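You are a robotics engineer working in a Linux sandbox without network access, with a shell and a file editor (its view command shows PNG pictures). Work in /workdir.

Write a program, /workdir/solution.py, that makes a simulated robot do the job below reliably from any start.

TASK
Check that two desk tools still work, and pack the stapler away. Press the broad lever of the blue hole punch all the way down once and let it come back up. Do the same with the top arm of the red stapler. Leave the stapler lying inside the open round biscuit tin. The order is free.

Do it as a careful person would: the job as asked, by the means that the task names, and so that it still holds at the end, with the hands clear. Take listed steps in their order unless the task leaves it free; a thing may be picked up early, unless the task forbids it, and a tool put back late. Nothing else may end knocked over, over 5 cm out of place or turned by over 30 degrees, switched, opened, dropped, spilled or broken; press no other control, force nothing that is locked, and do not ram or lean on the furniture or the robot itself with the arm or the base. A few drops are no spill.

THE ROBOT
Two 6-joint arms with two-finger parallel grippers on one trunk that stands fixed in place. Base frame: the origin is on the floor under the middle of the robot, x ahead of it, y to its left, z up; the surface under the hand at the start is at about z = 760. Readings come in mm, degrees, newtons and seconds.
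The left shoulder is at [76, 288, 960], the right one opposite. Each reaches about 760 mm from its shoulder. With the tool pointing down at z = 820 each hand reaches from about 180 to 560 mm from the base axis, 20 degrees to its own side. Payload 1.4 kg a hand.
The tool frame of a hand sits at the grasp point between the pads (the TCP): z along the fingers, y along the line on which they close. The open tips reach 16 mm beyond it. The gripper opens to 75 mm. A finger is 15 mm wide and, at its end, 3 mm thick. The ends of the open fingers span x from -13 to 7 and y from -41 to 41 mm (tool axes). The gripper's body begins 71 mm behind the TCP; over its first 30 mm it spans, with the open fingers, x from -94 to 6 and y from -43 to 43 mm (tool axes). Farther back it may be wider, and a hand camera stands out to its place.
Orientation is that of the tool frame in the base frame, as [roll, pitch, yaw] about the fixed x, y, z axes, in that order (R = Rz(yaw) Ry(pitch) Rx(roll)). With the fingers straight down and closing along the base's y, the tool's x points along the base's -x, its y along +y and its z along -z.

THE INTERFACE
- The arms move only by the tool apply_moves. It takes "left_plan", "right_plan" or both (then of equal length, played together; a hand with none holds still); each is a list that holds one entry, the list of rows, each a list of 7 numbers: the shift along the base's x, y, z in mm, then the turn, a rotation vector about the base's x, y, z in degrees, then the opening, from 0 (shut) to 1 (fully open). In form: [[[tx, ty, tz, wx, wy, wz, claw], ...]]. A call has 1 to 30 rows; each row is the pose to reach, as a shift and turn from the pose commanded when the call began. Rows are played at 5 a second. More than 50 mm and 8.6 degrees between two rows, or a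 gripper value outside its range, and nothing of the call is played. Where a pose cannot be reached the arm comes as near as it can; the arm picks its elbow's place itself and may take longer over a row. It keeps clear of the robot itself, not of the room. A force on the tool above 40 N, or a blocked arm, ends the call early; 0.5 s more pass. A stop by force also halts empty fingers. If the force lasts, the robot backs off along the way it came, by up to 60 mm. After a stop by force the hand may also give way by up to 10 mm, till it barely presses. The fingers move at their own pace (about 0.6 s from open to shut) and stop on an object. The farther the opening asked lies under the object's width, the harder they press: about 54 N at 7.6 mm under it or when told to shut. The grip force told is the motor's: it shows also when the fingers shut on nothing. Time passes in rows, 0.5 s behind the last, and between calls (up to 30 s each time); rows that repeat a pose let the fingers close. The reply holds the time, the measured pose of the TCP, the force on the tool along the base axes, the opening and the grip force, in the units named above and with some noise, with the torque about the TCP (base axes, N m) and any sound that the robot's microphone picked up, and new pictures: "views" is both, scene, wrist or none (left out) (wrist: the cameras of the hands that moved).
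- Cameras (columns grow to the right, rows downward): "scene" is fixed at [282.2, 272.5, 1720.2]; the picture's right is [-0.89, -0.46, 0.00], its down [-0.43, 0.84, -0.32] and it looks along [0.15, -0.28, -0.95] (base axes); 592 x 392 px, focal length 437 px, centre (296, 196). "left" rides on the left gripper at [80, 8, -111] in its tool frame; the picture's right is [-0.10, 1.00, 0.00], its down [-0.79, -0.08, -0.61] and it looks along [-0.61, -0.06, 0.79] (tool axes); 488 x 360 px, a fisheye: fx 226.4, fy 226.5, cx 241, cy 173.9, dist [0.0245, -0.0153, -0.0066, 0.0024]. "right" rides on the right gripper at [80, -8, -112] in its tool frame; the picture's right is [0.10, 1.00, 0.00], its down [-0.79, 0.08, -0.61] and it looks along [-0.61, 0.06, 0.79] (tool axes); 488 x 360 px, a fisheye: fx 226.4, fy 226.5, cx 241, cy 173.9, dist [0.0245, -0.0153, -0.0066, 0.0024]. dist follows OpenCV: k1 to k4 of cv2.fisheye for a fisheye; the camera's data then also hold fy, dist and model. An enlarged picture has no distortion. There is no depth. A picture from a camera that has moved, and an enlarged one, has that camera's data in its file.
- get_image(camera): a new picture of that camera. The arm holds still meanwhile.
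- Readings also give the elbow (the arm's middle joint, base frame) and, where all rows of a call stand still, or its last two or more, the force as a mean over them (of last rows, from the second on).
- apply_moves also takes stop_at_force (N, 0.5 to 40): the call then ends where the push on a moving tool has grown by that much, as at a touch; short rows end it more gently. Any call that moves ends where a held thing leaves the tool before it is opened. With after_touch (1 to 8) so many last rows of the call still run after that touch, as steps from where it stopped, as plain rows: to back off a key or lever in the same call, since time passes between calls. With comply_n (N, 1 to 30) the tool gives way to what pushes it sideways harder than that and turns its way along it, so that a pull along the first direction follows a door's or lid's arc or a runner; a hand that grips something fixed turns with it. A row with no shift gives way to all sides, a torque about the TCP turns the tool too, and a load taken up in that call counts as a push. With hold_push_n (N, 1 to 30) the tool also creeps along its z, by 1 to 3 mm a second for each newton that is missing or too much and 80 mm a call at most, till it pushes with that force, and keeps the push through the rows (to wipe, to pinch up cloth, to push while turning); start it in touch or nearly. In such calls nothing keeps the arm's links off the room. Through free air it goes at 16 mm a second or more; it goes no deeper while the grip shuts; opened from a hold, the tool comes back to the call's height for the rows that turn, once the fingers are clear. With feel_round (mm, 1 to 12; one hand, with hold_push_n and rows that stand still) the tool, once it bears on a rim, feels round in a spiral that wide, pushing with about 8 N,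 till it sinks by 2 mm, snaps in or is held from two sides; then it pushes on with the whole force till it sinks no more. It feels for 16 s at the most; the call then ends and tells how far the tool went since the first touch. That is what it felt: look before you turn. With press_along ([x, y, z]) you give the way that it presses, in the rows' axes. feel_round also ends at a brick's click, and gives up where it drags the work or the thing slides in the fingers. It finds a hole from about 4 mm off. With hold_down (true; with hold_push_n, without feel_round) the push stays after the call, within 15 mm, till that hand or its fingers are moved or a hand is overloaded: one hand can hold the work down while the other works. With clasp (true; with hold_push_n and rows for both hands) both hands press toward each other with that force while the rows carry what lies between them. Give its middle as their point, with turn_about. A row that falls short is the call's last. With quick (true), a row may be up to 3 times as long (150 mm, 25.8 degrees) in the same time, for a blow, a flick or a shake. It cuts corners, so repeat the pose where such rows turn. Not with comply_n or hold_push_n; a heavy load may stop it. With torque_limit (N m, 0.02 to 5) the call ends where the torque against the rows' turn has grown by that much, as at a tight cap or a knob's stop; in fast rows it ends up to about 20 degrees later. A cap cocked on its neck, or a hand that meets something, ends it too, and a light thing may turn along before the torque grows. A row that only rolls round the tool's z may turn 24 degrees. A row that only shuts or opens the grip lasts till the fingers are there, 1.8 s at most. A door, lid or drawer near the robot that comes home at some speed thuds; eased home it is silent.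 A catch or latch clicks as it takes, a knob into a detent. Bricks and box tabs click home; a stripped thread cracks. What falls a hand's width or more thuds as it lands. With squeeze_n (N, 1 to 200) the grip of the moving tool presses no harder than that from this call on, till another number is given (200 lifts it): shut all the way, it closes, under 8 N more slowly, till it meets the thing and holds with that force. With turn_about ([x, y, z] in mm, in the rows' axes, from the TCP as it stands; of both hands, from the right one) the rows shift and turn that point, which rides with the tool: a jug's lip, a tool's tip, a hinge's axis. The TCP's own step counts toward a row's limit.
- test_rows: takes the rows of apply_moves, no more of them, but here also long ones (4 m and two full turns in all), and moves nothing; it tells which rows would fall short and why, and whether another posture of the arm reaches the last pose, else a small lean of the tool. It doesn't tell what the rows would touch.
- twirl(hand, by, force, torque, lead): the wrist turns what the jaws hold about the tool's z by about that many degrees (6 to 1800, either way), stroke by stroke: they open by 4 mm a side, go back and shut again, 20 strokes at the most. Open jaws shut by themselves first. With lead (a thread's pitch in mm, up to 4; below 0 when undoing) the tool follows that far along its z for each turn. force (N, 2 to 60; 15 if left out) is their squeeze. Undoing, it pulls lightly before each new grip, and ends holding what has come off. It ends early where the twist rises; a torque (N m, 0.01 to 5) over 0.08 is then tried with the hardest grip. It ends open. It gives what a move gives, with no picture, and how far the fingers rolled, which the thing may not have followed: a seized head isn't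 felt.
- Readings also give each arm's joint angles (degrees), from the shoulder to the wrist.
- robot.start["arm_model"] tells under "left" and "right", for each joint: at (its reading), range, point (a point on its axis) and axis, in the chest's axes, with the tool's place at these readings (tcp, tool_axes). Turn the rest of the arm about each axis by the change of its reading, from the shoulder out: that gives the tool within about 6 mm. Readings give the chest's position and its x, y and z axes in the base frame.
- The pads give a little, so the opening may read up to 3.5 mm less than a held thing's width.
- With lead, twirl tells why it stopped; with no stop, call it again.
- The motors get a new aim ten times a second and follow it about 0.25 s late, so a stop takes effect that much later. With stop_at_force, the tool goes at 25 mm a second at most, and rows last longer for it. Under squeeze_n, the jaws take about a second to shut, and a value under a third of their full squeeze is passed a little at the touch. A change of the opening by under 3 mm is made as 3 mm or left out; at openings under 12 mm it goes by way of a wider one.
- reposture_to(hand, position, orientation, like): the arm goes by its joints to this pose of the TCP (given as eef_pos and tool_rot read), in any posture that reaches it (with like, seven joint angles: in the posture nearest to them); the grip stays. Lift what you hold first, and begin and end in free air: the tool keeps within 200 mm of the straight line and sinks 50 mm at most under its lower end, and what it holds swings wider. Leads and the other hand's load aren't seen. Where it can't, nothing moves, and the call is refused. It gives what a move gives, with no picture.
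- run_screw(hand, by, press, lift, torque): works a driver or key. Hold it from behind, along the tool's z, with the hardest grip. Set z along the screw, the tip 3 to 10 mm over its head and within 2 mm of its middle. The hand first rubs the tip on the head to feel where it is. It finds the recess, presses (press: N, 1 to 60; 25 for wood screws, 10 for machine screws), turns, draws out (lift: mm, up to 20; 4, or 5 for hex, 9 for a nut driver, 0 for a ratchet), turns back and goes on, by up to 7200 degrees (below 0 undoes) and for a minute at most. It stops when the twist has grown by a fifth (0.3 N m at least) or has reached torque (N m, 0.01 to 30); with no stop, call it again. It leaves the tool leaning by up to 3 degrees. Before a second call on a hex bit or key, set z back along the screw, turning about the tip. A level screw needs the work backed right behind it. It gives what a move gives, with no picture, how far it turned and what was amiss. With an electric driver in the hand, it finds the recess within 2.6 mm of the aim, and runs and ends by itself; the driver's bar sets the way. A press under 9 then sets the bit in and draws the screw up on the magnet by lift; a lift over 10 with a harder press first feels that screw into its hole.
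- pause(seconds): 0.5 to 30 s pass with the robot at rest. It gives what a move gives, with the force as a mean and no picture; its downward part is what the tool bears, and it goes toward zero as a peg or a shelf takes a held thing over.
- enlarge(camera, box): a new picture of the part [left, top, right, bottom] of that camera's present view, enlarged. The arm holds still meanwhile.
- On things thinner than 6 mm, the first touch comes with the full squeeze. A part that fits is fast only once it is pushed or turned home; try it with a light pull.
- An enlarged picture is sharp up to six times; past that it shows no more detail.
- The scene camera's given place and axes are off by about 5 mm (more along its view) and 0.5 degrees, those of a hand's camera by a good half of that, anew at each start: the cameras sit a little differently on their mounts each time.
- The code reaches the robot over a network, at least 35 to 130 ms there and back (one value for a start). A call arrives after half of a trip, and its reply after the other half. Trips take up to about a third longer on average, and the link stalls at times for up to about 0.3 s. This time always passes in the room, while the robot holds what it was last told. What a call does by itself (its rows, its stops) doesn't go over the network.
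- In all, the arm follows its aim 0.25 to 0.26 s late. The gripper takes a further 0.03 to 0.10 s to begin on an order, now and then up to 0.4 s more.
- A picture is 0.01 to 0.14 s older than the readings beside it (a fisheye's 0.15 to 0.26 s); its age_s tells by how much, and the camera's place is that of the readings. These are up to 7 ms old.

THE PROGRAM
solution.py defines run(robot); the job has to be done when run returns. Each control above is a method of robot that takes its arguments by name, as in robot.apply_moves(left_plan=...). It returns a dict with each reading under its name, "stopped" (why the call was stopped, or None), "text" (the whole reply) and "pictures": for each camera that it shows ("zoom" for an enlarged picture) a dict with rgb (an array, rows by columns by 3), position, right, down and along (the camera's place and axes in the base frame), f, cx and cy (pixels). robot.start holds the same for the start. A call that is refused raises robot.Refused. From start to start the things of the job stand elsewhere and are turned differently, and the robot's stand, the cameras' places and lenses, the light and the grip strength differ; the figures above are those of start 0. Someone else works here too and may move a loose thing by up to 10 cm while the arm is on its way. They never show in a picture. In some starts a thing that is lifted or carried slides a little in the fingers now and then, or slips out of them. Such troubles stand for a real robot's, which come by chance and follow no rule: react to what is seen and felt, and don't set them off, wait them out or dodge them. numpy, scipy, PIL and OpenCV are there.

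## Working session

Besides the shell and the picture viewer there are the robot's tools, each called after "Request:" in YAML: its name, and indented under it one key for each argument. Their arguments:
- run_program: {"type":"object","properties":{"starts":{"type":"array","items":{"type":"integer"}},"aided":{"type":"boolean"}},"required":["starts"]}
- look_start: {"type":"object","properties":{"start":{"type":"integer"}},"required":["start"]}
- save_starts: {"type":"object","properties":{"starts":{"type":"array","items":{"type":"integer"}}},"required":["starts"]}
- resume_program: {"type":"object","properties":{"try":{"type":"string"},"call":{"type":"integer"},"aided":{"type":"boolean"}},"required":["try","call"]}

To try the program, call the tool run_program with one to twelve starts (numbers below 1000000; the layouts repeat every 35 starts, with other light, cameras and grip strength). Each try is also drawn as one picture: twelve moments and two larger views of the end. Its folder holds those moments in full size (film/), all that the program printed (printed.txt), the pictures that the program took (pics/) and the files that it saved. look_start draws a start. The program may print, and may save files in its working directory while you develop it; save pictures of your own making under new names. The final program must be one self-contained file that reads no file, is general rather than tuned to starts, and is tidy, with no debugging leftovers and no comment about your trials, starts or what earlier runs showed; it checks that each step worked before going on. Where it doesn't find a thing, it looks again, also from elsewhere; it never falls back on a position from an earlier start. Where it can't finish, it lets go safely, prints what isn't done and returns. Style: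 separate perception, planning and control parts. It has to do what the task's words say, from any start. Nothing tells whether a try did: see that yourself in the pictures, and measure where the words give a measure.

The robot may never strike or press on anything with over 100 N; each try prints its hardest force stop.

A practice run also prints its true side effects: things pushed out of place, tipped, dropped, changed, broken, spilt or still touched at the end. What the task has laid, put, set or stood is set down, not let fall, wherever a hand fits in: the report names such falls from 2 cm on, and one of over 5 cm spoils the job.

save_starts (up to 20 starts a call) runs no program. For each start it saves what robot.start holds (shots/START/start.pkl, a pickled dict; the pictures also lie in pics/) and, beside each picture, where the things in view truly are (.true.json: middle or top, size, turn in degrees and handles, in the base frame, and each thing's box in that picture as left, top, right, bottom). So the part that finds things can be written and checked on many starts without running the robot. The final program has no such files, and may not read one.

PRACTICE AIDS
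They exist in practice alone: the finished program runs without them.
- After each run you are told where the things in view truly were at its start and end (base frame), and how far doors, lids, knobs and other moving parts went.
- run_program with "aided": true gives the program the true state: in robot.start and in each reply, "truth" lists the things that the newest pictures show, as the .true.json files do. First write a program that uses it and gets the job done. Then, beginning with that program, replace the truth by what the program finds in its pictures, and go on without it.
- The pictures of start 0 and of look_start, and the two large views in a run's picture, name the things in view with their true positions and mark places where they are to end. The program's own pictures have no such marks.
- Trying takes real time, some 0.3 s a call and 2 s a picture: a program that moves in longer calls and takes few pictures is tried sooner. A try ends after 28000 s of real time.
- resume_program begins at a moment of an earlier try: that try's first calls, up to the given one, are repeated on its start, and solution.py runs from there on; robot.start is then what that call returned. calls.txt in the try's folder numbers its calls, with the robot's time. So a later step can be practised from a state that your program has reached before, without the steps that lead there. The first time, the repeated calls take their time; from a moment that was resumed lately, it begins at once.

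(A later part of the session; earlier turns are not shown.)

```bash
cd /workdir && cat src/d2_job.py
```

```text
class Approach:
    """Guides a hand to a resting tool by its camera, and notices if the tool is moved."""

    def __init__(self, arm, placed, leeway):
        self.arm, self.placed, self.leeway = arm, placed, leeway
        self.change = NO_CHANGE

    def look(self):
        seen = sight_tool(self.arm.view(), self.placed, self.arm.pivot, RESTING_SPREAD, self.change)
        limit = 12.0 if self.change.any() else self.leeway
        if (seen is None or np.linalg.norm((seen.change - self.change)[:2]) > limit
                or abs(seen.change[5]) > self.leeway / 4):
            raise Trouble(f"the {self.placed.tool.name} is not where it was")
        self.change = seen.change
        return seen

    def hover(self, target, height, opening=CLEAR_OPENING):
        """Bring the open hand to `height` above a target. Returns the target as the arm reads it."""
        self.arm.set_opening(opening)
        self.arm.travel_to(raised(target, height + 15.0))
        for _ in range(2):
            self.arm.align(self.look())
            self.arm.settle_at(raised(self.arm.corrected(target), height))
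        return self.arm.corrected(target)

    def lever_is_up(self):
        view, down = self.arm.view(), replace(self.placed, tool=self.placed.tool.pressed())
        up, down = (sight_tool(view, placed, self.arm.pivot, RESTING_SPREAD, self.change)
                    for placed in (self.placed, down))
        return down is None or (up is not None and down.misfit > 0.8 * up.misfit)


def push_lever(arm, placed, touch):
    """Push harder step by step until the lever is at its stop, then let it up.

    Returns whether it was heard or felt to go its whole way.
    """
    motions = placed.pose @ placed.tool.lever_motion(np.linspace(0.0, 1.0, 9))
    arc = transform(motions, [placed.tool.press_point])[:, 0]
    arc -= arc[0]
    stroke = -arc[-1, 2]

    def push(force, depth):
        shift = [*(np.interp(depth, -arc[:, 2], arc[:, axis]) for axis in (0, 1)), -depth]
        arm.line_to(shifted(touch, shift), GENTLE, lift=-force)
        return touch[2, 3] - arm.pose[2, 3]

    depth, heard, felt = push(2.0, 0.0), False, False
    for force in np.linspace(6.0, GREATEST_PUSH, 7):
        depth = push(force, min(depth, stroke + 10.0))
        note("  push", force, depth, np.array(arm.reply[arm.hand + "_force"]), (place_of(arm.pose) - place_of(touch))[:2], turn_between(touch, arm.pose), TRUTH(placed.tool))
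        if heard or depth > stroke + 22.0:
            break
        heard = depth > 0.5 * stroke and "thud" in arm.reply["text"]
        felt = depth > stroke and arm.upward_force > GREATEST_PUSH - 7.0
    push(0.0, 0.0)
    return heard or felt


class Carry:
    """Takes the stapler, carries it and sets it down, watching how it sits in the fingers."""

    def __init__(self, arm, layout, transfer):
        self.arm, self.layout, self.transfer = arm, layout, transfer
        self.stapler = layout.stapler.tool
        self.grip = transfer.grip
        self.first_seen = self.last_seen = None  # the stapler in the tool frame

    def run(self, leeway):
        self.take(leeway)
        origin = self.arm.pose @ np.linalg.inv(self.grip)
        try:
            self.bring()
            if self.transfer.into_tin:
                self.enter_tin()
            self.set_down(self.hand_at(self.transfer.goal))
        except Trouble as trouble:
            note("TROUBLE in carry", trouble, self.arm.opening, TRUTH(None))
            if self.holding():
                self.arm.travel_to(raised(origin @ self.grip, 2 * LOW_CARRY), STEADY)
                self.set_down(origin @ self.grip)
            raise

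    def holding(self):
        return 25.0 < self.arm.opening < 60.0 and self.arm.aimed_opening < 25.0

    def take(self, leeway):
        arm, upright = self.arm, self.stapler.upright
        approach = Approach(arm, self.layout.stapler, leeway)
        target = approach.hover(self.layout.stapler.pose @ self.grip, 55.0,
                                CLEAR_OPENING if upright else FULL_OPENING)
        arm.settle_at(target, GENTLE)
        approach.look()
        # A hard grip on a stapler that lies on its side would work its lever.
        arm.set_opening(44.0 if upright else 60.0, rows=2)
        arm.set_opening(0.0, rows=5, squeeze_n=200 if upright else 18)
        note("closed", arm.opening, place_of(arm.pose) - place_of(target), turn_between(target, arm.pose))
        self.check_grip()
        arm.lift, arm.lead = STAPLER_WEIGHT, np.zeros(6)

    def check_grip(self):
        """Follow any slide of the stapler in the fingers. Returns the view past it."""
        view, hand = self.arm.view(), self.arm.pose
        if not self.holding():
            raise Trouble("the stapler is not in the fingers")
        view.hide([finger_sections(self.arm.opening).reshape(-1, 3)], hand)
        expected = hand @ (np.linalg.inv(self.grip) if self.last_seen is None else self.last_seen)
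        seen = sight_tool(view, Placed(self.stapler, expected), hand, HELD_SPREAD)
        if seen is None:
            raise Trouble("the stapler does not sit well in the fingers")
        self.last_seen = np.linalg.inv(hand) @ seen.pose
        if self.first_seen is None:
            self.first_seen = self.last_seen
        grip = self.transfer.grip @ self.first_seen @ np.linalg.inv(self.last_seen)
        slide = transform(self.grip @ np.linalg.inv(grip), self.stapler.corners) - self.stapler.corners
        note("held", np.linalg.norm(slide, axis=1).max(), self.arm.opening, TRUTH(None))
        if np.linalg.norm(slide, axis=1).max() > 7.0:
            self.grip = grip
        view.hide([self.stapler.corners], seen.pose)
        return view

    def hand_at(self, poses):
        return self.arm.corrected(carrying_poses(self.arm.chain, self.stapler, poses, self.grip))

    def hold_at(self, pose, speed=STEADY):
        self.arm.settle_at(self.hand_at(pose), speed)
        return self.check_grip()

    def bring(self):
        arm = self.arm
        way = plan_carry(arm.chain, self.layout, self.transfer)
        lifted = raised(self.layout.stapler.pose, LOW_CARRY)
        self.hold_at(lifted, GENTLE)
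        if distance(lifted, way[0]) > 1.0:
            self.hold_at(way[0])
        arm.follow(self.hand_at(way), STEADY)
        arm.settle_at(self.hand_at(way[-1]))

    def enter_tin(self):
        """Centre the stapler over the tin, and lower it past the rim while the tin stays put."""
        arm, change = self.arm, NO_CHANGE
        for height in (HIGH_CARRY - 10.0, TIN_HEIGHT + 10.0, 50.0, 14.0):
            seen = sight_tin(self.check_grip(), self.layout.tin, arm.pivot, change)
            if seen is None or (change.any() and np.linalg.norm((seen.change - change)[:2]) > 15.0):
                raise Trouble("the tin is not where it was")
            change = seen.change
            arm.offset = change[:3]
            arm.settle_at(self.hand_at(raised(self.transfer.goal, height)), GENTLE)

    def set_down(self, rest):
        """Let the surface take the stapler's weight, then release it and rise."""
        arm = self.arm
        arm.settle_at(raised(rest, 14.0), GENTLE)
        stalls = 0
        while stalls < 2:
            height = arm.pose[2, 3] - rest[2, 3]
            if height < -35.0:
                raise Trouble("nothing bears the stapler")
            arm.line_to(raised(rest, height), GENTLE, lift=-2.0 * stalls)
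            stalls = stalls + 1 if arm.pose[2, 3] - rest[2, 3] > height - 3.0 else 0
            note("  lower", height, arm.pose[2, 3] - rest[2, 3], arm.upward_force, TRUTH(None))
        arm.line_to(raised(rest, height), GENTLE, lift=0.0)
        width = arm.opening
        arm.set_opening(width + 9.0, rows=3)
        arm.set_opening(min(width + 24.0, FULL_OPENING), rows=2)
        note("released", TRUTH(None))
        arm.line_to(raised(rest, 70.0), 70.0)


class Job:
    """Carries out the task, checking each step and repeating those that fail."""

    ATTEMPTS = 5

    def __init__(self, robot):
        self.robot = robot
        self.arms = {hand: Arm(robot, hand) for hand in HANDS}
        self.chains = {hand: arm.chain for hand, arm in self.arms.items()}
        self.came_back = {}  # for each tool that has been pressed

    def close_up(self, scene, kind):
        """Locate a tool in an enlarged part of the scene picture."""
        patch = patch_anywhere(scene, kind)
        if patch is None:
            return None
        middle = np.argwhere(patch).mean(0)[::-1]
        half = 110.0 * scene.scale_at(scene.at_height(middle, 45.0))
        box = np.concatenate([np.maximum(middle - half, 0), np.minimum(middle + half, scene.size)])
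        reply = self.robot.enlarge(camera="scene", box=box.astype(int).tolist())
        return locate_tool(View(reply["pictures"]["zoom"]), kind)

    def lookouts(self):
        """Views of the table from above, by each hand's camera in turn."""
        for arm in self.arms.values():
            for pose in plan_lookouts(arm.chain):
                arm.travel_to(pose)
                yield arm.view()
            arm.park()

    def survey(self):
        """Find the things with the scene camera, and with the hands' cameras those it misses."""
        self.park()
        scene = View(self.robot.get_image(camera="scene")["pictures"]["scene"])
        punch, stapler, tin = self.close_up(scene, PUNCH), self.close_up(scene, STAPLER), locate_tin(scene)
        views = self.lookouts()
        while punch is None or stapler is None or tin is None:
            view = next(views, None)
            if view is None:
                raise Trouble("the hole punch, the stapler or the tin is nowhere to be seen")
            punch = punch or locate_tool(view, PUNCH)
            stapler = stapler or locate_tool(view, STAPLER)
            tin = locate_tin(view) if tin is None else tin
        self.park()
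        note("survey", [np.r_[p[:2, 3], yaw_of(p)] for p in (punch.pose, stapler.pose, tin)], stapler.tool.upright)
        return Layout(scene, punch, stapler, tin)

    def park(self):
        for arm in self.arms.values():
            arm.park()

    def press(self, kind, leeway):
        """Press a tool's lever, unless that has been done. Returns whether it came back up."""
        if kind not in self.came_back:
            layout = self.survey()
            placed = layout.punch if kind is PUNCH else layout.stapler
            hand, touch = plan_press(self.chains, layout, placed)
            arm = self.arms[hand]
            approach = Approach(arm, placed, leeway)
            touch = approach.hover(touch, 25.0)
            arm.set_opening(PRESS_OPENING)
            arm.settle_at(raised(touch, 10.0), GENTLE)
            approach.look()
            if not push_lever(arm, placed, touch):
                raise Trouble(f"the {kind.name} did not go all the way down")
            self.came_back[kind] = True
            arm.line_to(raised(touch, 45.0))
            arm.set_opening(CLEAR_OPENING)
            self.came_back[kind] = approach.lever_is_up()
        return self.came_back[kind]

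    def pack(self, leeway):
        """Move the stapler until it is seen in the tin."""
        for _ in range(4):
            layout = self.survey()
            if layout.stapler_in_tin():
                return True
            transfer = plan_transfer(self.chains, layout)
            Carry(self.arms[transfer.hand], layout, transfer).run(leeway)
        raise Trouble("the stapler is still not in the tin")

    def clear_hands(self):
        for arm in self.arms.values():
            with suppress(Trouble, self.robot.Refused):
                arm.set_opening(CLEAR_OPENING)
            arm.withdraw()

    def attempt(self, step, *arguments):
        """Try a step a few times, trusting the hand's camera more each time."""
        for failures in range(self.ATTEMPTS):
            try:
                return step(*arguments, leeway=36.0 + 10.0 * failures)
            except (Trouble, self.robot.Refused) as trouble:
                print(f"Setback: {trouble}.")
                note("SETBACK", trouble)
                self.clear_hands()
        return False


def run(robot):
    job = Job(robot)
    results = {
        "pressing the hole punch and letting it come back up": job.attempt(job.press, PUNCH),
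        "pressing the stapler and letting it come back up": job.attempt(job.press, STAPLER),
        "putting the stapler into the tin": job.attempt(job.pack),
    }
    with suppress(Trouble, robot.Refused):
        job.park()
    undone = [step for step, done in results.items() if not done]
    print("Not done: " + "; ".join(undone) + "." if undone else "Done.")
```

```bash
cd /workdir && cat src/c1_chain.py src/c2_plan.py src/d1_arm.py
```

```text
# =============================================================================
# Planning
# =============================================================================

FINGERTIP = np.array([2.0, 0.0, 15.0])
PRESS_OPENING, CLEAR_OPENING = 13.0, 66.0
GREATEST_PUSH = 33.0
LOW_CARRY, HIGH_CARRY = 25.0, TIN_HEIGHT + 38.0


class Chain:
    """Closed-form kinematics of an arm.

    Its six angles are the shoulder's swivel, the upper arm's lean from upright,
    the bends of elbow and wrist, and the tool's swing and roll.
    """

    MARGINS = np.array([5.0, 5.0, 0.0, 3.0, 8.0, 6.0])
    LEAST_BEND = 22.0
    STIFFNESS = np.array([80.0, 80.0, 80.0, 10.0, 10.0, 10.0]) * 1000  # N mm / rad

    def __init__(self, model, chest):
        moving = [0, 1, 3, 4, 5, 6]
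        points = np.array(model["point"])[moving] + chest
        axes = np.array(model["axis"])[moving]
        tool = make_pose(np.add(model["tcp"], chest), np.array(model["tool_axes"]).T)
        wrist = points[5] + axes[5] * (axes[5] @ (points[4] - points[5]))
        self.base = np.append(points[0, :2], points[1, 2])
        self.shoulder = np.linalg.norm(points[1] - self.base)
        self.links = np.linalg.norm(np.diff([*points[1:4], wrist], axis=0), axis=1)
        self.tool_offset = (place_of(tool) - wrist) @ tool[:3, :3]

        angles = self.angles(tool)
        frame = euler("ZY", angles[0], angles[1:4].sum())
        own_axes = [[0, 0, 1], *[frame[:, 1]] * 3, frame[:, 0], tool[:3, 2]]
        signs = np.sign((axes * own_axes).sum(1))
        spans = (np.array(model["range"]) - np.array(model["at"])[:, None])[moving]
        low, high = np.sort(angles[:, None] + signs[:, None] * spans).T
        self.low, self.high = low + self.MARGINS, high - self.MARGINS
        self.low[2] = self.LEAST_BEND

    def pose(self, angles):
        angles = np.asarray(angles, float)
        swivel, slopes = angles[..., 0], np.cumsum(angles[..., 1:4], -1)
        out = self.shoulder + np.sin(np.radians(slopes)) @ self.links
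        wrist = np.stack([out * np.cos(np.radians(swivel)), out * np.sin(np.radians(swivel)),
                          np.cos(np.radians(slopes)) @ self.links], -1)
        rotation = euler("ZYX", swivel, slopes[..., 2], angles[..., 4]) @ euler("Z", angles[..., 5])
        return make_pose(self.base + wrist + rotation @ self.tool_offset, rotation)

    def angles(self, pose):
        """The elbow-up posture for a pose; the elbow is straight where it is too far."""
        upper, fore, drop = self.links
        wrist = place_of(pose) - pose[..., :3, :3] @ self.tool_offset - self.base
        swivel = np.arctan2(wrist[..., 1], wrist[..., 0])
        cos, sin = np.cos(swivel)[..., None], np.sin(swivel)[..., None]
        outward = cos * pose[..., 0, :3] + sin * pose[..., 1, :3]
        across = cos * pose[..., 1, :3] - sin * pose[..., 0, :3]
        slope = np.arctan2(outward[..., 2], pose[..., 2, 2]) % (2 * np.pi)
        out = np.hypot(wrist[..., 0], wrist[..., 1]) - self.shoulder - drop * np.sin(slope)
        up = wrist[..., 2] - drop * np.cos(slope)
        bend = np.arccos(np.clip((out**2 + up**2 - upper**2 - fore**2) / (2 * upper * fore), -1, 1))
        lean = np.arctan2(out, up) - np.arctan2(fore * np.sin(bend), upper + fore * np.cos(bend))
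        swing = -np.arcsin(np.clip(across[..., 2], -1, 1))
        roll = np.arctan2(across[..., 0], across[..., 1])
        return np.degrees(np.stack([swivel, lean, bend, slope - lean - bend, swing, roll], -1))

    def allows(self, angles):
        return ((angles >= self.low) & (angles <= self.high)).all(-1)

    def bearing(self, position):
        offset = position - self.base
        return np.degrees(np.arctan2(offset[..., 1], offset[..., 0]))

    def leant(self, pose, lean):
        """The pose with its fingers leant away from the shoulder, which adds reach."""
        axis = unit(np.cross(place_of(pose) - self.base, [0.0, 0.0, 1.0]))
        return turned(pose, axis * np.asarray(lean)[..., None])

    def needed_lean(self, pose, leans=np.arange(0.0, 60.0, 0.5)):
        """The first of some leans that brings a pose within reach; infinite if none does."""
        poses = pose.reshape(-1, 4, 4)
        needed = np.full(len(poses), np.inf)
        for lean in leans:
            left = np.flatnonzero(np.isinf(needed))
            if len(left):
                needed[left[self.allows(self.angles(self.leant(poses[left], lean)))]] = lean
        return needed.reshape(pose.shape[:-2])

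    def within_reach(self, pose):
        lean = self.needed_lean(pose)
        if not np.isfinite(lean).all():
            raise Trouble("a pose is out of reach")
        return self.leant(pose, lean)

    def joint_way(self, start, end):
        return self.pose(np.linspace(self.angles(start), self.angles(end), 40))

    def give(self, angles):
        """By how many degrees each joint's command has to lead it to lift 1 N at the fingertip."""
        nudge = 0.01
        tips = transform(self.pose(angles[..., None, :] + nudge * np.eye(7, 6)), [FINGERTIP])[..., 0, 2]
        levers = (tips[..., :6] - tips[..., 6:]) / np.radians(nudge)
        return np.degrees(levers / self.STIFFNESS)


def hand_outline():
    """Points on the outside of the open fingers and of the camera, in the tool frame."""
    sections = [(15, -8, 3, 2), (-3, -17, 6, 2), (-20, -28, 10, 2), (-40, -45, 17, 3), (-60, -90, 25, 4)]
    finger = [(x, CLEAR_OPENING / 2 + thickness, z)
              for z, back, thickness, count in sections for x in np.linspace(back, 7, count)]
    camera = [(30, 4, -120), (55, 4, -120), (71, 18, -118), (89, 18, -104), (103, 18, -122)]
    return mirrored(finger + camera)


HAND_OUTLINE = hand_outline()
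STAPLER_OUTLINE = mirrored([(x, 19, 0) for x in np.linspace(-75, 75, 7)])


def box_distance(beyond):
    return np.linalg.norm(np.maximum(beyond, 0), axis=-1) + np.minimum(beyond.max(-1), 0)


def tin_clearance(points, layout):
    """The least distance from each set of points to the tin's wall."""
    local = points - place_of(layout.tin)
    wall = np.abs(np.hypot(local[..., 0], local[..., 1]) - TIN_RADIUS) - 1.5
    return box_distance(np.stack([wall, local[..., 2] - TIN_HEIGHT], -1)).min(-1)


def clearance(points, layout):
    """The least distance from each set of points to the hole punch or the tin's wall."""
    local = (points - place_of(layout.punch.pose)) @ layout.punch.pose[:3, :3]
    to_punch = box_distance(np.abs(local) - PUNCH.corners.max(0)).min(-1)
    return np.minimum(to_punch, tin_clearance(points, layout))


def shortfall(value, wanted, scale, least=-np.inf):
    """A cost that grows as a value falls short of what is wanted."""
    return np.where(value < least, np.inf, (np.maximum(wanted - value, 0.0) / scale)**2)


def reach_cost(chain, hand_poses):
    """Zero where a pose leaves the arm reach to spare for corrections."""
    lean = chain.needed_lean(hand_poses, (-6, -3, 0, 3, 6, 10, 15, 20, 25, 30))
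    roll = np.abs(chain.angles(hand_poses)[..., 5])
    return shortfall(-lean, 6.0, 6.0) + shortfall(-roll, -90.0, 10.0)


def holding_cost(chain, hand_poses, layout):
    """How awkward it is to take or release the stapler with the hand at these poses."""
    room = clearance(transform(hand_poses, HAND_OUTLINE), layout)
    return reach_cost(chain, raised(hand_poses, LOW_CARRY)) + shortfall(room, 28.0, 10.0, least=-6.0)


def stapler_grips(stapler):
    """Poses of the hand astride the stapler near its middle, and their costs."""
    along, heading, tilt = (values.ravel() for values in np.meshgrid(
        [-15.0, 0.0, 15.0] if stapler.upright else [-15.0], [0.0, 180.0], np.arange(-14.0, 36.0, 7.0)))
    height = 34.0 + 0.13 * along if stapler.upright else np.full_like(along, 22.0)
    grips = tool_pose(np.column_stack([along, 0 * along, height]), heading, tilt)
    return grips, ((tilt - 7.0) / 20.0)**2 + (along / 15.0)**2


def plan_press(chains, layout, placed):
    """The hand, and its pose as it first touches the lever."""
    tool, pose = placed.tool, placed.pose
    if not tool.upright:
        raise Trouble(f"the {tool.name} lies on its side")
    point = transform(pose, [tool.press_point])[0]
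    options = []
    for hand, chain in chains.items():
        # Two fingertips astride the stapler's narrow back cannot slip off it.
        headings = yaw_of(pose) + np.array([0, 180]) if tool is STAPLER else [chain.bearing(point)]
        heading, skew, tilt = (values.ravel() for values in np.meshgrid(
            headings, np.arange(-45.0, 46.0, 15.0), np.arange(0.0, 41.0, 5.0)))
        touches = tool_pose(point, heading + skew, tilt) @ make_pose(-FINGERTIP)
        room = tin_clearance(transform(touches, HAND_OUTLINE), layout)
        costs = (reach_cost(chain, raised(touches, LOW_CARRY)) + shortfall(room, 40.0, 10.0, least=0.0)
                 + ((tilt - 10) / 15)**2 + (skew / 25)**2)
        options += [(cost, hand, touch) for cost, touch in zip(costs, touches) if np.isfinite(cost)]
    for cost, hand, touch in sorted(options, key=lambda option: option[0]):
        chain = chains[hand]
        deepest = chain.angles(chain.within_reach(raised(touch, -20.0)))
        if chain.allows(deepest - GREATEST_PUSH * chain.give(deepest)):
            note("plan press", tool.name, hand, cost, chain.angles(touch))
            return hand, touch
    raise Trouble(f"no hand can press the {tool.name} where it stands")


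@dataclass
class Transfer:
    """One hand's move of the stapler: into the tin, or to a spot on the way there."""

    hand: str
    grip: np.ndarray  # the hand's pose in the stapler's frame
    goal: np.ndarray
    into_tin: bool


def tin_goals(chain, grips, layout):
    """For each grip, the best pose of the stapler in the tin and its cost."""
    goals = table_pose(*layout.tin[:2, 3], np.arange(0.0, 360.0, 10.0), TIN_FLOOR)
    hands = goals[:, None] @ grips
    costs = holding_cost(chain, hands, layout) + 0.3 * reach_cost(chain, raised(hands, HIGH_CARRY))
    costs += (chain.angles(hands)[..., 5] / 150.0)**2
    return goals[costs.argmin(0)], costs.min(0)


def free_spots(chains, layout, most=700):
    """Poses in which the stapler can stand on bare table, near enough to be passed on."""
    places = plan_grid(*WORK_AREA, 12.0).reshape(-1, 3)
    far = np.max([np.linalg.norm((places - chain.base)[:, :2], axis=1) for chain in chains], axis=0)
    usable = (far < 590.0) & (layout.table.least(layout.table.to_edge, places[:, None]) > 30.0)
    usable &= np.linalg.norm(places - place_of(layout.tin), axis=1) > TIN_RADIUS
    yaws = np.arange(0.0, 360.0, 10.0)
    spots = table_pose(places[usable, :1], places[usable, 1:2], yaws).reshape(-1, 4, 4)
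    outlines = transform(spots, STAPLER_OUTLINE)
    costs = (shortfall(layout.table.least(layout.table.to_edge, outlines), 55.0, 15.0, least=15.0)
             + shortfall(layout.table.least(layout.table.to_clutter, outlines), 30.0, 8.0)
             + shortfall(clearance(outlines, layout), 45.0, 15.0, least=12.0))
    best = np.argsort(costs + np.repeat(shortfall(-far[usable], -470.0, 30.0), len(yaws)))[:most]
    return spots[best], costs[best]


def plan_transfer(chains, layout):
    """The next move of the stapler toward the tin."""
    grips, grip_costs = stapler_grips(layout.stapler.tool)
    options = []
    for hand, chain in chains.items():
        taking = grip_costs + holding_cost(chain, layout.stapler.pose @ grips, layout)
        own, taking = grips[np.isfinite(taking)], taking[np.isfinite(taking)]
        if not len(own):
            continue
        goals, packing = tin_goals(chain, own, layout)
        best = np.argmin(taking + packing)
        options.append((taking[best] + packing[best], Transfer(hand, own[best], goals[best], True)))

        for other in chains.values():
            packing = grip_costs + tin_goals(other, grips, layout)[1]
            useful = np.isfinite(packing)
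            spots, spot_costs = free_spots([chain, other], layout) if useful.any() else ([], [])
            if not len(spots):
                continue
            rest = (holding_cost(other, spots[:, None] @ grips[useful], layout) + packing[useful]).min(1)
            costs = taking + holding_cost(chain, spots[:, None] @ own, layout) + (spot_costs + rest)[:, None]
            spot, best = np.unravel_index(costs.argmin(), costs.shape)
            options.append((costs[spot, best] + 2.0, Transfer(hand, own[best], spots[spot], False)))
    note("options", [(c, t.hand, t.into_tin) for c, t in options])
    cost, transfer = min(options, key=lambda option: option[0], default=(np.inf, None))
    if not np.isfinite(cost):
        raise Trouble("the arms cannot bring the stapler to the tin from where it is")
    note("plan", transfer.hand, place_of(transfer.grip), transfer.grip[:3, 2] * 57, place_of(transfer.goal), yaw_of(transfer.goal), transfer.into_tin)
    return transfer


def plan_carry(chain, layout, transfer):
    """The stapler's way from above its place to above its goal: low if there is room, else high."""
    start, share = layout.stapler.pose, np.linspace(0.0, 1.0, 21)
    ends = np.array([start, transfer.goal])
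    bearings = chain.bearing(place_of(ends))
    rolls = wrapped(yaw_of(ends @ transfer.grip) + 180.0 - bearings)
    turn = np.diff(bearings + rolls)[0]
    timings = np.array([share, share**3, 1 - (1 - share)**3])
    line = place_of(start) + np.outer(share, place_of(transfer.goal) - place_of(start))
    upright = make_pose([0, 0, 0], euler("Z", (timings - 1) * turn) @ transfer.goal[:3, :3])
    if not transfer.into_tin:
        bows = plan_grid((-120, -120), (121, 121), 24.0).reshape(-1, 3) * [1, 1, 0]
        places = line + bows[:, None] * (4 * share * (1 - share))[:, None]
        ways = raised(shifted(upright, places[:, None]), LOW_CARRY).reshape(-1, len(share), 4, 4)
        room = clearance(transform(ways, STAPLER_OUTLINE), layout)
        middles = place_of(ways)[..., None, :]
        costs = (shortfall(room, 45.0, 12.0, least=min(15.0, room[0, 0] - 1, room[0, -1] - 1))
                 + shortfall(layout.table.least(layout.table.to_edge, middles), 60.0, 15.0)
                 + shortfall(layout.table.least(layout.table.to_clutter, middles), 50.0, 25.0)
                 + 0.5 * holding_cost(chain, ways @ transfer.grip, layout)).mean(1)
        costs += distance(ways[:, 1:], ways[:, :-1]).sum(1) / 200.0
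        note("carry", costs.min(), room[costs.argmin()].min(), turn)
        if np.isfinite(costs.min()):
            return ways[costs.argmin()]
    return raised(shifted(upright[0], line), HIGH_CARRY)


def carrying_poses(chain, stapler, way, grip):
    """Hand poses within reach for a way of the stapler; a leant stapler is held higher."""
    hands = chain.within_reach(way @ grip)
    wanted, lowest = (transform(poses, stapler.corners)[..., 2].min(-1)
                      for poses in (way, hands @ np.linalg.inv(grip)))
    return raised(hands, np.maximum(wanted - lowest, 0.0))


def plan_lookouts(chain):
    """Poses from which a hand's camera overlooks its half of the table."""
    side = np.sign(chain.base[1])
    places = np.array([(x, side * y, TABLE_Z + 210.0) for x, y in ((400, 260), (400, 90), (490, 170))])
    return chain.within_reach(tool_pose(places, chain.bearing(places), 0.0))


# =============================================================================
# Control
# =============================================================================

ROWS_PER_SECOND = 5
ROWS_PER_CALL = 22
TRAVEL_Z = TABLE_Z + 170.0
STAPLER_WEIGHT = 3.0
FAST, STEADY, GENTLE = 210.0, 110.0, 50.0  # mm/s


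def paced(way, speed):
    """One pose for each row along closely spaced poses, starting and ending softly."""
    turns = turn_between(way[:-1], way[1:])
    shifts = np.diff(place_of(way), axis=0)
    lengths = np.maximum(np.linalg.norm(shifts, axis=1) * ROWS_PER_SECOND / speed,
                         np.linalg.norm(turns, axis=1) / min(8.0, speed / 15.0)) + 1e-6
    marks = np.concatenate([[0.0], np.cumsum(lengths)])
    paces = np.array([0.4, *[1.0] * int(marks[-1]), 0.5, 0.15])
    stations = np.interp(np.cumsum(paces) / paces.sum() * marks[-1], marks, np.arange(len(way)))
    index = np.minimum(stations.astype(int), len(way) - 2)
    share = (stations - index)[:, None]
    return turned(shifted(way[index], share * shifts[index]), share * turns[index])


class Arm:
    """Moves one arm with soft joints, and keeps its last command and readings."""

    def __init__(self, robot, hand):
        self.robot, self.hand = robot, hand
        self.chain = Chain(robot.start["arm_model"][hand], np.array(robot.start["chest position"]))
        self.reply = robot.start
        self.target = self.aim = self.pose  # where the hand is wanted, and the command for that
        self.aimed_opening = min(self.opening, FULL_OPENING)
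        self.aim_is_known = True
        self.lift = 0.0  # the upward force that the hand exerts
        self.lead = np.zeros(6)  # by how much the command leads each joint against friction
        self.offset, self.twist = np.zeros(3), np.zeros(3)  # of the readings against the layout

    @property
    def pose(self):
        rotation = euler("xyz", *self.reply[f"{self.hand}_tool_rot"])
        return make_pose(self.reply[f"{self.hand}_eef_pos"], rotation)

    @property
    def pivot(self):
        return make_pose(place_of(self.pose))

    @property
    def opening(self):
        return self.reply[f"{self.hand}_opening"]

    @property
    def upward_force(self):
        return self.reply[f"{self.hand}_force"][2]

    def view(self):
        self.reply = self.robot.pause(seconds=0.5)
        view = View(self.robot.get_image(camera=self.hand)["pictures"][self.hand])
        view.hide(finger_parts(self.opening), self.pose)
        return view

    def align(self, sighting):
        """Take over what the hand's camera has shown about the errors of the readings."""
        self.offset = sighting.change[:3]
        self.twist = euler("Z", -self.chain.bearing(place_of(self.pose))) @ sighting.change[3:]

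    def corrected(self, pose):
        """What the arm reads when its hand is truly at a pose in the layout."""
        twist = euler("Z", self.chain.bearing(place_of(pose))) @ self.twist
        return turned(shifted(pose, self.offset), twist)

    def play(self, aims, **options):
        """Command one row for each pose."""
        for first in range(0, len(aims), ROWS_PER_CALL):
            part = aims[first:first + ROWS_PER_CALL]
            rows = np.column_stack([place_of(part) - place_of(self.aim), turn_between(self.aim, part),
                                    np.full(len(part), self.aimed_opening / FULL_OPENING)])
            self.reply = self.robot.apply_moves(**{f"{self.hand}_plan": [rows.tolist()]}, **options)
            self.aim = part[-1]
            if self.reply["stopped"] or "out of reach" in self.reply["text"]:
                self.target = self.aim = self.pose
                self.aim_is_known, self.lift, self.lead = False, 0.0, np.zeros(6)
                raise Trouble(f"the {self.hand} arm stopped: {self.reply['stopped'] or 'out of reach'}")

    def set_opening(self, opening, rows=4, **options):
        self.aimed_opening = opening
        self.play(np.array([self.aim] * rows), **options)

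    def follow(self, way, speed, lift=None):
        """Go along closely spaced poses, while the hand's upward force changes to `lift`."""
        way = self.chain.within_reach(way)
        lifts = np.linspace(self.lift, self.lift if lift is None else lift, len(way))
        angles = self.chain.angles(way)
        aims = self.chain.pose(angles + self.lead + lifts[:, None] * self.chain.give(angles))
        self.play(paced(np.concatenate([[self.aim], aims]), speed))
        self.target, self.lift = way[-1], lifts[-1]

    def line_to(self, pose, speed=STEADY, lift=None):
        self.follow(between(self.target, pose), speed, lift)

    def travel_to(self, pose, speed=FAST):
        """Go up, over everything on the table, and down to a pose."""
        up, down = (self.chain.within_reach(between(end, raised(end, max(0.0, TRAVEL_Z - end[2, 3]))))
                    for end in (self.target, pose))
        self.lead = np.zeros(6)
        self.follow(np.concatenate([up, self.chain.joint_way(up[-1], down[-1]), down[::-1]]), speed)

    def settle_at(self, pose, speed=STEADY):
        """Go straight to a pose and make up for the joints' friction."""
        for _ in range(3):
            self.line_to(pose, speed)
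            miss = place_of(pose) - place_of(self.pose)
            note("  miss", miss, self.lead)
            if (np.abs(miss) < [2.0, 2.0, 3.5]).all():
                return
            lag = self.chain.angles(self.target) - self.chain.angles(self.pose)
            self.lead = np.clip(self.lead + 0.8 * lag, -2.5, 2.5)
        if np.linalg.norm(miss) > 18.0:
            raise Trouble(f"something is in the {self.hand} hand's way")

    def withdraw(self):
        """Rise until the hand hangs free, whatever the last command was."""
        for _ in range(6):
            if self.pose[2, 3] < TRAVEL_Z - 40.0:
                with suppress(Trouble, self.robot.Refused):
                    self.line_to(raised(self.target, 50.0))

    def park(self):
        """Fold the arm to its own side, out of the scene camera's view of the work."""
        rest = self.chain.pose([np.sign(self.chain.base[1]) * 40.0, 0.0, 92.0, 70.0, 0.0, 0.0])
        if distance(self.target, rest) > 30.0:
            self.travel_to(rest)
        if not self.aim_is_known:
            self.reply = self.robot.reposture_to(
                hand=self.hand, position=place_of(rest).tolist(),
                orientation=Rotation.from_matrix(rest[:3, :3]).as_euler("xyz", degrees=True).tolist(),
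                like=self.reply[f"{self.hand}_joint angles"])
            self.target = self.aim = rest
            self.aim_is_known = True
```

```bash
cd /workdir && cat dev/build.sh dev/note.py dev/tap.py dev/wrap.py dev/lib.py dev/pic.py dev/ed.py dev/t6.py dev/t7.py dev/t8.py; ls runs | tail -20; cut -c1-220 runs/010_start17/notes.txt | grep -v locate | head -90
```

```text
cd /workdir; cat src/a_common.py dev/note.py src/b1_view.py src/b2_find.py src/c1_chain.py src/c2_plan.py src/d1_arm.py src/d2_job.py dev/tap.py dev/wrap.py $1 > solution.py; python3 -c "import solution"
NOTES=[]
def note(*a):
    def f(x):
        if isinstance(x,np.ndarray): return np.array2string(x,precision=1,suppress_small=True,max_line_width=200)
        if isinstance(x,(float,np.floating)): return '%.2f'%x
        if isinstance(x,(list,tuple)): return '['+' '.join(f(y) for y in x)+']'
        return str(x)
    NOTES.append(('%3d '%(len(LOG)-1) if 'LOG' in globals() else '')+' '.join(f(x) for x in a))
import pickle, time
LOG=[]
class Tap:
    """Development only: records every call."""
    def __init__(s,robot):
        s._r=robot; s.start=robot.start; s.Refused=robot.Refused; s.last=dict(robot.start); s.tag=''; s.T={}
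        s._note('start',{},robot.start)
    def _note(s,name,k,o):
        for t in o.get('truth') or []: s.T[t['name']]=t
        s.last={**s.last,'pictures':{},**o}; s.last.pop('arm_model',None)
        LOG.append(dict(name=name,args=k,tag=s.tag,o=s.last,T=dict(s.T)))
        extra=[l for l in o['text'].split('\n') if name=='apply_moves' and not l.startswith(('t:','left_','right_','chest','left joints','right joints'))]
        if extra or o.get('stopped'): note('   [call %d t=%s]'%(len(LOG)-1,o.get('t')),o.get('stopped'),extra)
    def __getattr__(s,name):
        f=getattr(s._r,name)
        def g(**k):
            o=f(**k); s._note(name,k,o); return o
        return g
    def save(s): pickle.dump(LOG,open('log.pkl','wb'))

_run=run
def TRUTH(tool):
    T=_tap.T
    if not T: return ''
    if tool is None: t=T['stapler']; return (t['centre'],t['yaw'],t['tilt'],t['foot_top_z'])
    return T['stapler arm' if tool is STAPLER else 'hole punch lever']['now']
def run(robot):
    global _tap
    import traceback
    _tap=Tap(robot)
    try: _run(_tap)
    except Exception: print(traceback.format_exc()[-500:])
    finally:
        _tap.save(); open('notes.txt','w').write('\n'.join(NOTES)+'\n')
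def _record(name):
    f=globals()[name]
    def g(view,*a):
        if LOG: LOG[-1].setdefault('fits',[]).append((name,[(x.tool.name,x.tool.upright,x.pose) if isinstance(x,Placed) else x for x in a]))
        return f(view,*a)
    globals()[name]=g
for _n in('sight_tool','sight_tin'): _record(_n)
import sys,pickle,glob; sys.path.insert(0,'/workdir'); sys.path.insert(0,'/workdir/dev')
from solution import *
import solution as S
from mont import mont
np.set_printoptions(precision=1,suppress=True,linewidth=200)
_C={}
def log(r):
    r=r.replace('/','_start')
    if r not in _C:
        _C.clear(); _C[r]=pickle.load(open(f'/workdir/runs/{r}/log.pkl','rb'))
    return _C[r]
def hand_view(e):
    h=e['args']['camera']; o=e['o']; v=View(o['pictures'][h]); T=make_pose(o[h+'_eef_pos'],euler('xyz',*o[h+'_tool_rot']))
    v.hide(finger_parts(o[h+'_opening']),T); return v,T
def draw(v,*masks):
    im=(v.rgb[...,::-1]*255).astype(np.uint8).copy()
    for m,c in zip(masks,[(0,255,0),(255,255,0),(0,255,255),(255,0,255)]):
        if m is not None: cv2.drawContours(im,cv2.findContours(m.astype(np.uint8),1,1)[0],-1,c)
    return im
import sys,pickle,numpy as np
sys.path.insert(0,'/workdir/dev'); from mont import mont
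# usage: pic.py cols scale run:idx ...
ims=[]; C={}
for a in sys.argv[3:]:
    r,i=a.split(':'); r=r.replace('/','_start')
    if r not in C: C[r]=pickle.load(open(f'/workdir/runs/{r}/log.pkl','rb'))
    for j in i.split(','):
        ims.append(np.ascontiguousarray(list(C[r][int(j)]['o']['pictures'].values())[0]['rgb'][...,::-1]))
mont(ims,int(sys.argv[1]),'/workdir/dev/m1.png',float(sys.argv[2]))
class F:
    def __init__(s,n): s.n='/workdir/src/'+n+'.py'; s.s=open(s.n).read()
    def __enter__(s): return s
    def __exit__(s,t,*a):
        if t is None: open(s.n,'w').write(s.s)
    def sub(s,a,b):
        assert a in s.s,a
        s.s=s.s.replace(a,b)
    def cut(s,a,b,new):
        i=s.s.index(a); j=s.s.index(b,i) if b else len(s.s); s.s=s.s[:i]+new+s.s[j:]
from lib import *
for r in sorted(glob.glob('/workdir/runs/%s*'%sys.argv[1])):
    L=log(r.split('/')[-1]); P={}
    for i,e in enumerate(L):
        for n,t in e['T'].items():
            if n.startswith('stapler') or 'lever' in n or 'centre' not in t: continue
            c=np.r_[t['centre'],t.get('yaw') or 0]
            if n in P and abs(c-P[n]).max()>0.5: print(r[-2:],i,n,c-P[n])
            P[n]=c
import sys,glob,re
for f in sorted(sum([glob.glob('/workdir/runs/%s*/notes.txt'%a) for a in sys.argv[1:]],[])):
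    out=[];cur=[];L=open(f).read().split('\n')
    for i,l in enumerate(L):
        if ' push ' in l:
            w=l.split(); cur.append('%.0f'%float(w[3])+('*' if 'thud' in L[i-1] else '')+('!' if w[-1] in('16.00','9.00') else ''))
        elif cur and 'sight' in l:
            out.append(' '.join(cur)+' up %s/%s'%(l.split()[-1],L[i+1].split()[-1])); cur=[]
    print(f[14:25],' || '.join(out))
from lib import *
L=log(sys.argv[1]); h=sys.argv[2]; o=L[0]['o']; aim=make_pose(o[h+'_eef_pos'],euler('xyz',*o[h+'_tool_rot']))
st=pickle.load(open('/workdir/shots/%d/start.pkl'%(int(sys.argv[1].split('/')[1])%35%20),'rb')); ch=Chain(st['arm_model'][h],np.array(st['chest position']))
for i,e in enumerate(L):
    p=e['args'].get(h+'_plan')
    if p:
        r=np.array(p[0]); aim=turned(shifted(aim,r[-1,:3]),r[-1,3:6]); o=e['o']; P=make_pose(o[h+'_eef_pos'],euler('xyz',*o[h+'_tool_rot']))
        if int(sys.argv[3])<=i<=int(sys.argv[4]): print(i,o['t'],len(r),r[-1,:6],'aimq',ch.angles(aim)[:4],'dq',(ch.angles(P)-ch.angles(aim))[:5],'d',place_of(P)-place_of(aim),o[h+'_force'][2])
008_start3
008_start5
008_start6
008_start7
008_start8
008_start9
009_start13
009_start14
009_start15
009_start16
009_start6
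009_start7
010_start15
010_start16
010_start17
010_start18
010_start19
010_start35
010_start37
010_start39
  5 survey [[491.1 -48.5 179.7] [ 587.1 -203.5   77.8] [495.6 187.8   0. ]] True
  5 plan press hole punch right 0.00 [32.4 49.9 49.1 71.   0.   0. ]
  9 sight hole punch [-0.3 -1.  -4.   1.5 -0.1 -2.8] 0.39
 10   miss [1.6 0.1 2.3] [0. 0. 0. 0. 0. 0.]
 12 sight hole punch [ 1.8 -2.2 -3.3  1.4  0.1 -2.9] 0.65
 13   miss [2.1 0.5 2.9] [0. 0. 0. 0. 0. 0.]
 14   miss [-0.3  0.1  1.3] [-0.2 -0.2 -0.2 -0.1 -0.2  0.3]
 16   miss [-2.6 -0.5 -4.6] [-0.2 -0.2 -0.2 -0.1 -0.2  0.3]
 17   miss [-0.6 -0.3 -0.5] [-0.1  0.   0.3 -0.2 -0.2  0.2]
 19 sight hole punch [ 0.7 -1.6 -2.5  1.5  0.1 -2.9] 0.33
 21   push 6.00 -2.17 [-4.9 -3.6  4.4] [-2.1 -0.9] [ 0.1  0.5 -0.1] 2.90
 22   push 10.50 4.93 [0.7 0.7 9.2] [-4.6 -1.3] [-0.1  1.2 -0. ] 8.00
 23   push 15.00 12.43 [-1.1 -0.3 12.9] [-7.4 -1.4] [-0.2  1.6 -0.1] 13.70
 24    [call 24 t=30.6] None [heard: thud]
 24   push 19.50 16.53 [ 0.9  0.3 17.4] [-8.8 -1.2] [-0.   0.9 -0.1] 16.00
 25   push 24.00 18.83 [-0.3  0.1 24.2] [-10.2  -2. ] [-0.3  0.7 -0.1] 16.00
 30 sight hole punch [ 0.8 -1.9 -3.7  1.5 -0.1 -2.7] 0.39
 30 sight hole punch [21.3 -1.8 17.7  1.7 14.4 -2.5] 0.81
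 34 survey [[490.9 -48.5 179.8] [ 587.1 -203.4   77.8] [495.6 187.8   0. ]] True
 34 plan press stapler right 3.14 [ 10.6  59.3  37.   64.1 -23.2 -48.1]
 38 sight stapler [ 0.6  0.8 -3.7 -0.3  0.3 -2.8] 0.22
 39   miss [ 0.8  1.2 -1. ] [0. 0. 0. 0. 0. 0.]
 41 sight stapler [ 1.   4.3 -3.4 -1.2  0.3 -3. ] 0.23
 42   miss [ 1.3  1.2 -2.6] [0. 0. 0. 0. 0. 0.]
 44   miss [-2.8  0.3 -9.4] [0. 0. 0. 0. 0. 0.]
 45   miss [-0.5  0.5  0.2] [ 0.1  0.5  0.6 -0.4  0.   0.1]
 47 sight stapler [ 1.   2.3 -3.2 -0.9  0.3 -2.8] 0.19
 49   push 6.00 -4.17 [-1.  -0.4  6.8] [-0.1 -0.7] [ 0.1 -0.1 -0.1] 1.80
 50   push 10.50 3.33 [ 5.1  1.  10.6] [ 0.  -0.5] [ 0.1 -0.  -0. ] 5.30
 51    [call 51 t=67.7] None [heard: thud]
 51   push 15.00 11.73 [ 5.7  1.1 13.9] [-1.  0.] [-0.2  0.3  0. ] 8.90
 52   push 19.50 13.93 [-3.2 -0.9 20.9] [-1.7  1. ] [-0.4  0.5  0.1] 9.00
 57 sight stapler [ 0.1  2.6 -3.7 -0.5 -0.2 -2.9] 0.22
 57 sight stapler [ 2.7  3.9  8.3  2.8  0.4 -3.8] 0.28
 61 survey [[491.  -48.5 179.7] [ 587.1 -203.4   77.8] [495.6 187.8   0. ]] True
 61 options [[10.79 right True] [6.83 right False] [14.64 right False]]
 61 plan right [ 0.  0. 34.] [ 26.8   0.  -50.3] [ 398. -176.  760.] 100.00 False
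 65 sight stapler [ 0.6 -0.7 -2.8 -0.2  1.2 -2.4] 0.27
 66   miss [-2.1  0.2 -7.2] [0. 0. 0. 0. 0. 0.]
 67   miss [0.4 1.  1. ] [ 0.1  0.4  0.4 -0.2  0.1  0.2]
 69 sight stapler [-0.6  0.3 -3.2 -0.3  0.2 -2.5] 0.31
 70   miss [ 3.8  1.8 13. ] [ 0.1  0.4  0.4 -0.2  0.1  0.2]
 71   miss [ 0.2 -0.1  3.2] [ 0.2 -0.9  0.7 -0.7  0.1  0.5]
 72   miss [ -3.6  -0.7 -10.8] [ 0.2 -0.9  0.7 -0.7  0.1  0.5]
 73   miss [-0.4 -0.6 -2.5] [ 0.2  0.2  0.4 -0.3  0.2  0.2]
 75 sight stapler [-0.7  1.3 -6.3 -4.1  2.2 -2.2] 0.93
 77 closed 34.20 [0.2 0.4 0.8] [ 0.1 -0.2 -0.1]
 79 sight stapler [ 1.2  0.2  2.4 -1.   3.1 -0.1] 0.56
 79 held 0.00 34.20 [[588.00 -206.00 776.00] -102.00 0 [760.00 792.00]]
 79 carry 1.45 33.28 22.23
 80   miss [-1.  -0.4  3.2] [0. 0. 0. 0. 0. 0.]
 82 sight stapler [ 4.2 -0.3 18.6  0.2 -1.3  0.5] 0.51
 82 held 20.89 35.30 [[590.00 -200.00 776.00] -102.00 0 [760.00 792.00]]
 84   miss [-1.4 -0.5  1.3] [0. 0. 0. 0. 0. 0.]
 85   miss [-3.1 -1.  -5. ] [0. 0. 0. 0. 0. 0.]
 86   miss [-1.7 -0.5 -2. ] [ 0.1  0.5  0.3 -0.1  0.3  0.2]
 87   lower 15.98 10.28 -1.80 [[396.00 -178.00 783.00] -79.00 2 [764.00 802.00]]
 88   lower 10.28 6.48 0.00 [[397.00 -178.00 779.00] -79.00 2 [760.00 798.00]]
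 89   lower 6.48 5.98 2.40 [[397.00 -178.00 779.00] -79.00 2 [760.00 798.00]]
 90   lower 5.98 5.18 5.60 [[397.00 -178.00 778.00] -79.00 2 [760.00 797.00]]
 93 released [[397.00 -177.00 776.00] -79.00 0 [760.00 792.00]]
 98 survey [[491.1 -48.5 179.7] [ 397.2 -174.1  100.6] [495.6 187.8   0. ]] True
 98 options [[2.11 left True] [4.23 left False] [16.02 left False] [10.60 right True] [4.85 right False] [12.66 right False]]
 98 plan left [ 0.  0. 34.] [-26.8   0.  -50.3] [495.6 187.8 764. ] 170.00 True
103 sight stapler [16.9  7.  -7.5  2.3  2.6 -1.7] 0.59
104   miss [-1.2  0.9 -6.7] [0. 0. 0. 0. 0. 0.]
105   miss [ 0.7 -1.   0.6] [ 0.   0.2  0.7 -0.5  0.2  0.1]
107 sight stapler [13.7 -4.6 -9.4 12.6 -0.1 -2.8] 1.08
107 SETBACK the stapler is not where it was
115 survey [[491.1 -48.6 179.7] [ 397.3 -174.1  100.7] [495.6 187.8   0. ]] True
115 options [[2.11 left True] [4.23 left False] [16.03 left False] [10.61 right True] [4.85 right False] [12.66 right False]]
115 plan left [ 0.  0. 34.] [-26.8   0.  -50.3] [495.6 187.8 764. ] 170.00 True
120 sight stapler [15.8 -3.2 -8.2  6.3  0.3 -1.4] 0.68
121   miss [ 2.1  1.  -6. ] [0. 0. 0. 0. 0. 0.]
122   miss [-0.1  0.9 -1.9] [ 0.1  0.7 -0.4 -0.  -0.2  0.3]
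124 sight stapler [ 15.4  -4.5 -10.1  12.5   0.1  -1.8] 0.96
125   miss [-2.4 -0.9 -1.8] [ 0.1  0.7 -0.4 -0.  -0.2  0.3]
126   miss [-0.6 -0.3  0.6] [-0.1  0.6  0.1 -0.4 -0.3  0.2]
127   miss [ 0.3  0.9 -0.5] [-0.1  0.6  0.1 -0.4 -0.3  0.2]
129 sight stapler [13.6 -1.  -5.5  6.8 -0.4 -1.6] 1.30
131 closed 33.90 [-1.6 -1.   0.1] [-9.5 -6.4  0.1]
133 sight stapler [ 0.7  2.1 -6.2 -0.7  5.1  1.6] 1.26
133 held 0.00 33.90 [[397.00 -178.00 778.00] -80.00 7 [760.00 796.00]]
134   miss [ 1.7 -0.1 10.9] [0. 0. 0. 0. 0. 0.]
135   miss [ 0.4 -1.4 -0.6] [ 0.  -1.5  1.2 -0.5 -0.2  0.2]
137 TROUBLE in carry the stapler does not sit well in the fingers 33.90 [[398.00 -174.00 803.00] -80.00 8 [784.00 822.00]]
139   miss [ -2.5   1.9 -10.5] [0. 0. 0. 0. 0. 0.]
140   miss [-1.6  0.7 -3.6] [-0.   0.9 -0.2  0.2  0.1 -0.1]
141   miss [-0.1  0.6 -0.1] [-0.1  1.4 -0.6  0.6  0.3 -0.1]
142   lower 14.10 2.40 -0.10 [[393.00 -171.00 780.00] -80.00 6 [760.00 800.00]]
```

```bash
cd /workdir && cut -c1-220 runs/010_start17/notes.txt | grep -v locate | grep -v miss | tail -n +60 | head -70; cd dev; python3 pic.py 3 1 010/17:103,107,129,133,137,82
```

```text
143   lower 2.40 1.40 3.30 [[393.00 -171.00 779.00] -80.00 6 [760.00 799.00]]
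144   lower 1.40 0.50 4.50 [[393.00 -171.00 779.00] -80.00 6 [760.00 798.00]]
147 released [[395.00 -170.00 776.00] -80.00 0 [760.00 792.00]]
148 SETBACK the stapler does not sit well in the fingers
156 survey [[491.1 -48.6 179.7] [ 395.6 -167.1  100.4] [495.6 187.8   0. ]] True
156 options [[2.52 left True] [4.64 left False] [16.69 left False] [10.55 right True] [5.10 right False] [12.91 right False]]
156 plan left [ 0.  0. 34.] [-26.8   0.  -50.3] [495.6 187.8 764. ] 170.00 True
161 sight stapler [14.5  7.2 -7.7  2.5  0.4 -1.8] 0.62
165 sight stapler [13.9 -3.3 -7.4  9.1 -0.5 -2.3] 1.02
170 sight stapler [14.  -1.7 -5.4  6.8 -0.  -1.8] 1.19
172 closed 34.70 [-0.1  0.5  1.6] [-5.  -3.9 -0.1]
174 sight stapler [ 0.8  2.  -2.1  2.4  3.  -3.3] 0.74
174 held 0.00 34.70 [[395.00 -170.00 776.00] -80.00 0 [760.00 792.00]]
178 sight stapler [-0.2 -1.3 -0.2  1.3 -0.1  0.5] 0.67
178 held 3.26 34.70 [[394.00 -169.00 796.00] -80.00 1 [780.00 813.00]]
182 sight stapler [-0.5  0.1  1.8  0.2  0.4 -0.5] 0.68
182 held 3.63 34.70 [[395.00 -173.00 904.00] -80.00 7 [878.00 929.00]]
188 TROUBLE in carry the stapler does not sit well in the fingers 34.70 [[499.00 179.00 908.00] -11.00 4 [888.00 929.00]]
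193   lower 17.30 2.70 -2.00 [[389.00 -164.00 779.00] -80.00 1 [763.00 795.00]]
194   lower 2.70 -0.20 2.30 [[390.00 -166.00 776.00] -80.00 1 [760.00 793.00]]
195   lower -0.20 -0.90 5.80 [[390.00 -166.00 776.00] -80.00 1 [760.00 793.00]]
198 released [[390.00 -166.00 776.00] -80.00 0 [760.00 792.00]]
199 SETBACK the stapler does not sit well in the fingers
206 survey [[491.1 -48.6 179.7] [ 391.3 -163.3  100. ] [495.6 187.8   0. ]] True
206 options [[2.17 left True] [4.29 left False] [16.38 left False] [10.54 right True] [5.22 right False] [13.03 right False]]
206 plan left [ 0.  0. 34.] [-26.8   0.  -50.3] [495.6 187.8 764. ] 170.00 True
211 sight stapler [14.2 -0.9 -7.4  5.9  0.6 -1.9] 0.59
215 sight stapler [14.2 -4.4 -9.8 12.2  0.  -2. ] 0.71
221 sight stapler [13.6 -0.5 -5.6  7.1  0.1 -1.5] 1.35
223 closed 36.40 [-0.4 -0.3 -3.2] [-6.5 -4.6 -0. ]
225 sight stapler [-0.5  2.7 -9.3  1.   2.1 -0.2] 0.78
225 held 0.00 36.40 [[392.00 -166.00 777.00] -81.00 3 [760.00 794.00]]
230 TROUBLE in carry the stapler does not sit well in the fingers 36.40 [[392.00 -165.00 806.00] -81.00 4 [788.00 824.00]]
234   lower 14.00 2.00 0.30 [[387.00 -161.00 779.00] -81.00 3 [760.00 798.00]]
235   lower 2.00 1.90 1.80 [[387.00 -161.00 779.00] -81.00 3 [760.00 798.00]]
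236   lower 1.90 -0.40 4.10 [[388.00 -161.00 777.00] -81.00 2 [760.00 793.00]]
239 released [[389.00 -161.00 776.00] -81.00 0 [760.00 792.00]]
240 SETBACK the stapler does not sit well in the fingers
248 survey [[491.1 -48.5 179.7] [ 390.1 -157.9   99. ] [495.6 187.7   0. ]] True
248 options [[2.79 left True] [4.91 left False] [17.00 left False] [10.54 right True] [5.36 right False] [13.18 right False]]
248 plan left [ 0.  0. 34.] [-26.8   0.  -50.3] [495.6 187.7 764. ] 170.00 True
253 sight stapler [15.4  0.6 -8.2  5.4  1.5 -1.6] 0.58
257 sight stapler [13.4 -3.7 -9.  12.2 -0.2 -2.6] 0.85
263 sight stapler [13.8 -1.4 -3.2  6.3 -0.5 -1.8] 1.32
265 closed 36.10 [-0.8 -0.1 -2.6] [-5.  -3.5  0. ]
267 sight stapler [-3.4  2.1 -8.2  0.9 -0.  -0. ] 0.71
267 held 0.00 36.10 [[389.00 -161.00 777.00] -82.00 3 [760.00 794.00]]
271 TROUBLE in carry the stapler does not sit well in the fingers 36.10 [[390.00 -162.00 805.00] -82.00 4 [788.00 823.00]]
272    [call 272 t=392.1] stopped in row 5 (left hand): the held thing left the tool; the commanded pose is now the measured one [stopped in row 5 (left hand): the held thing left the tool; the commanded pose is now the 
272 SETBACK the left arm stopped: stopped in row 5 (left hand): the held thing left the tool; the commanded pose is now the measured one
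```

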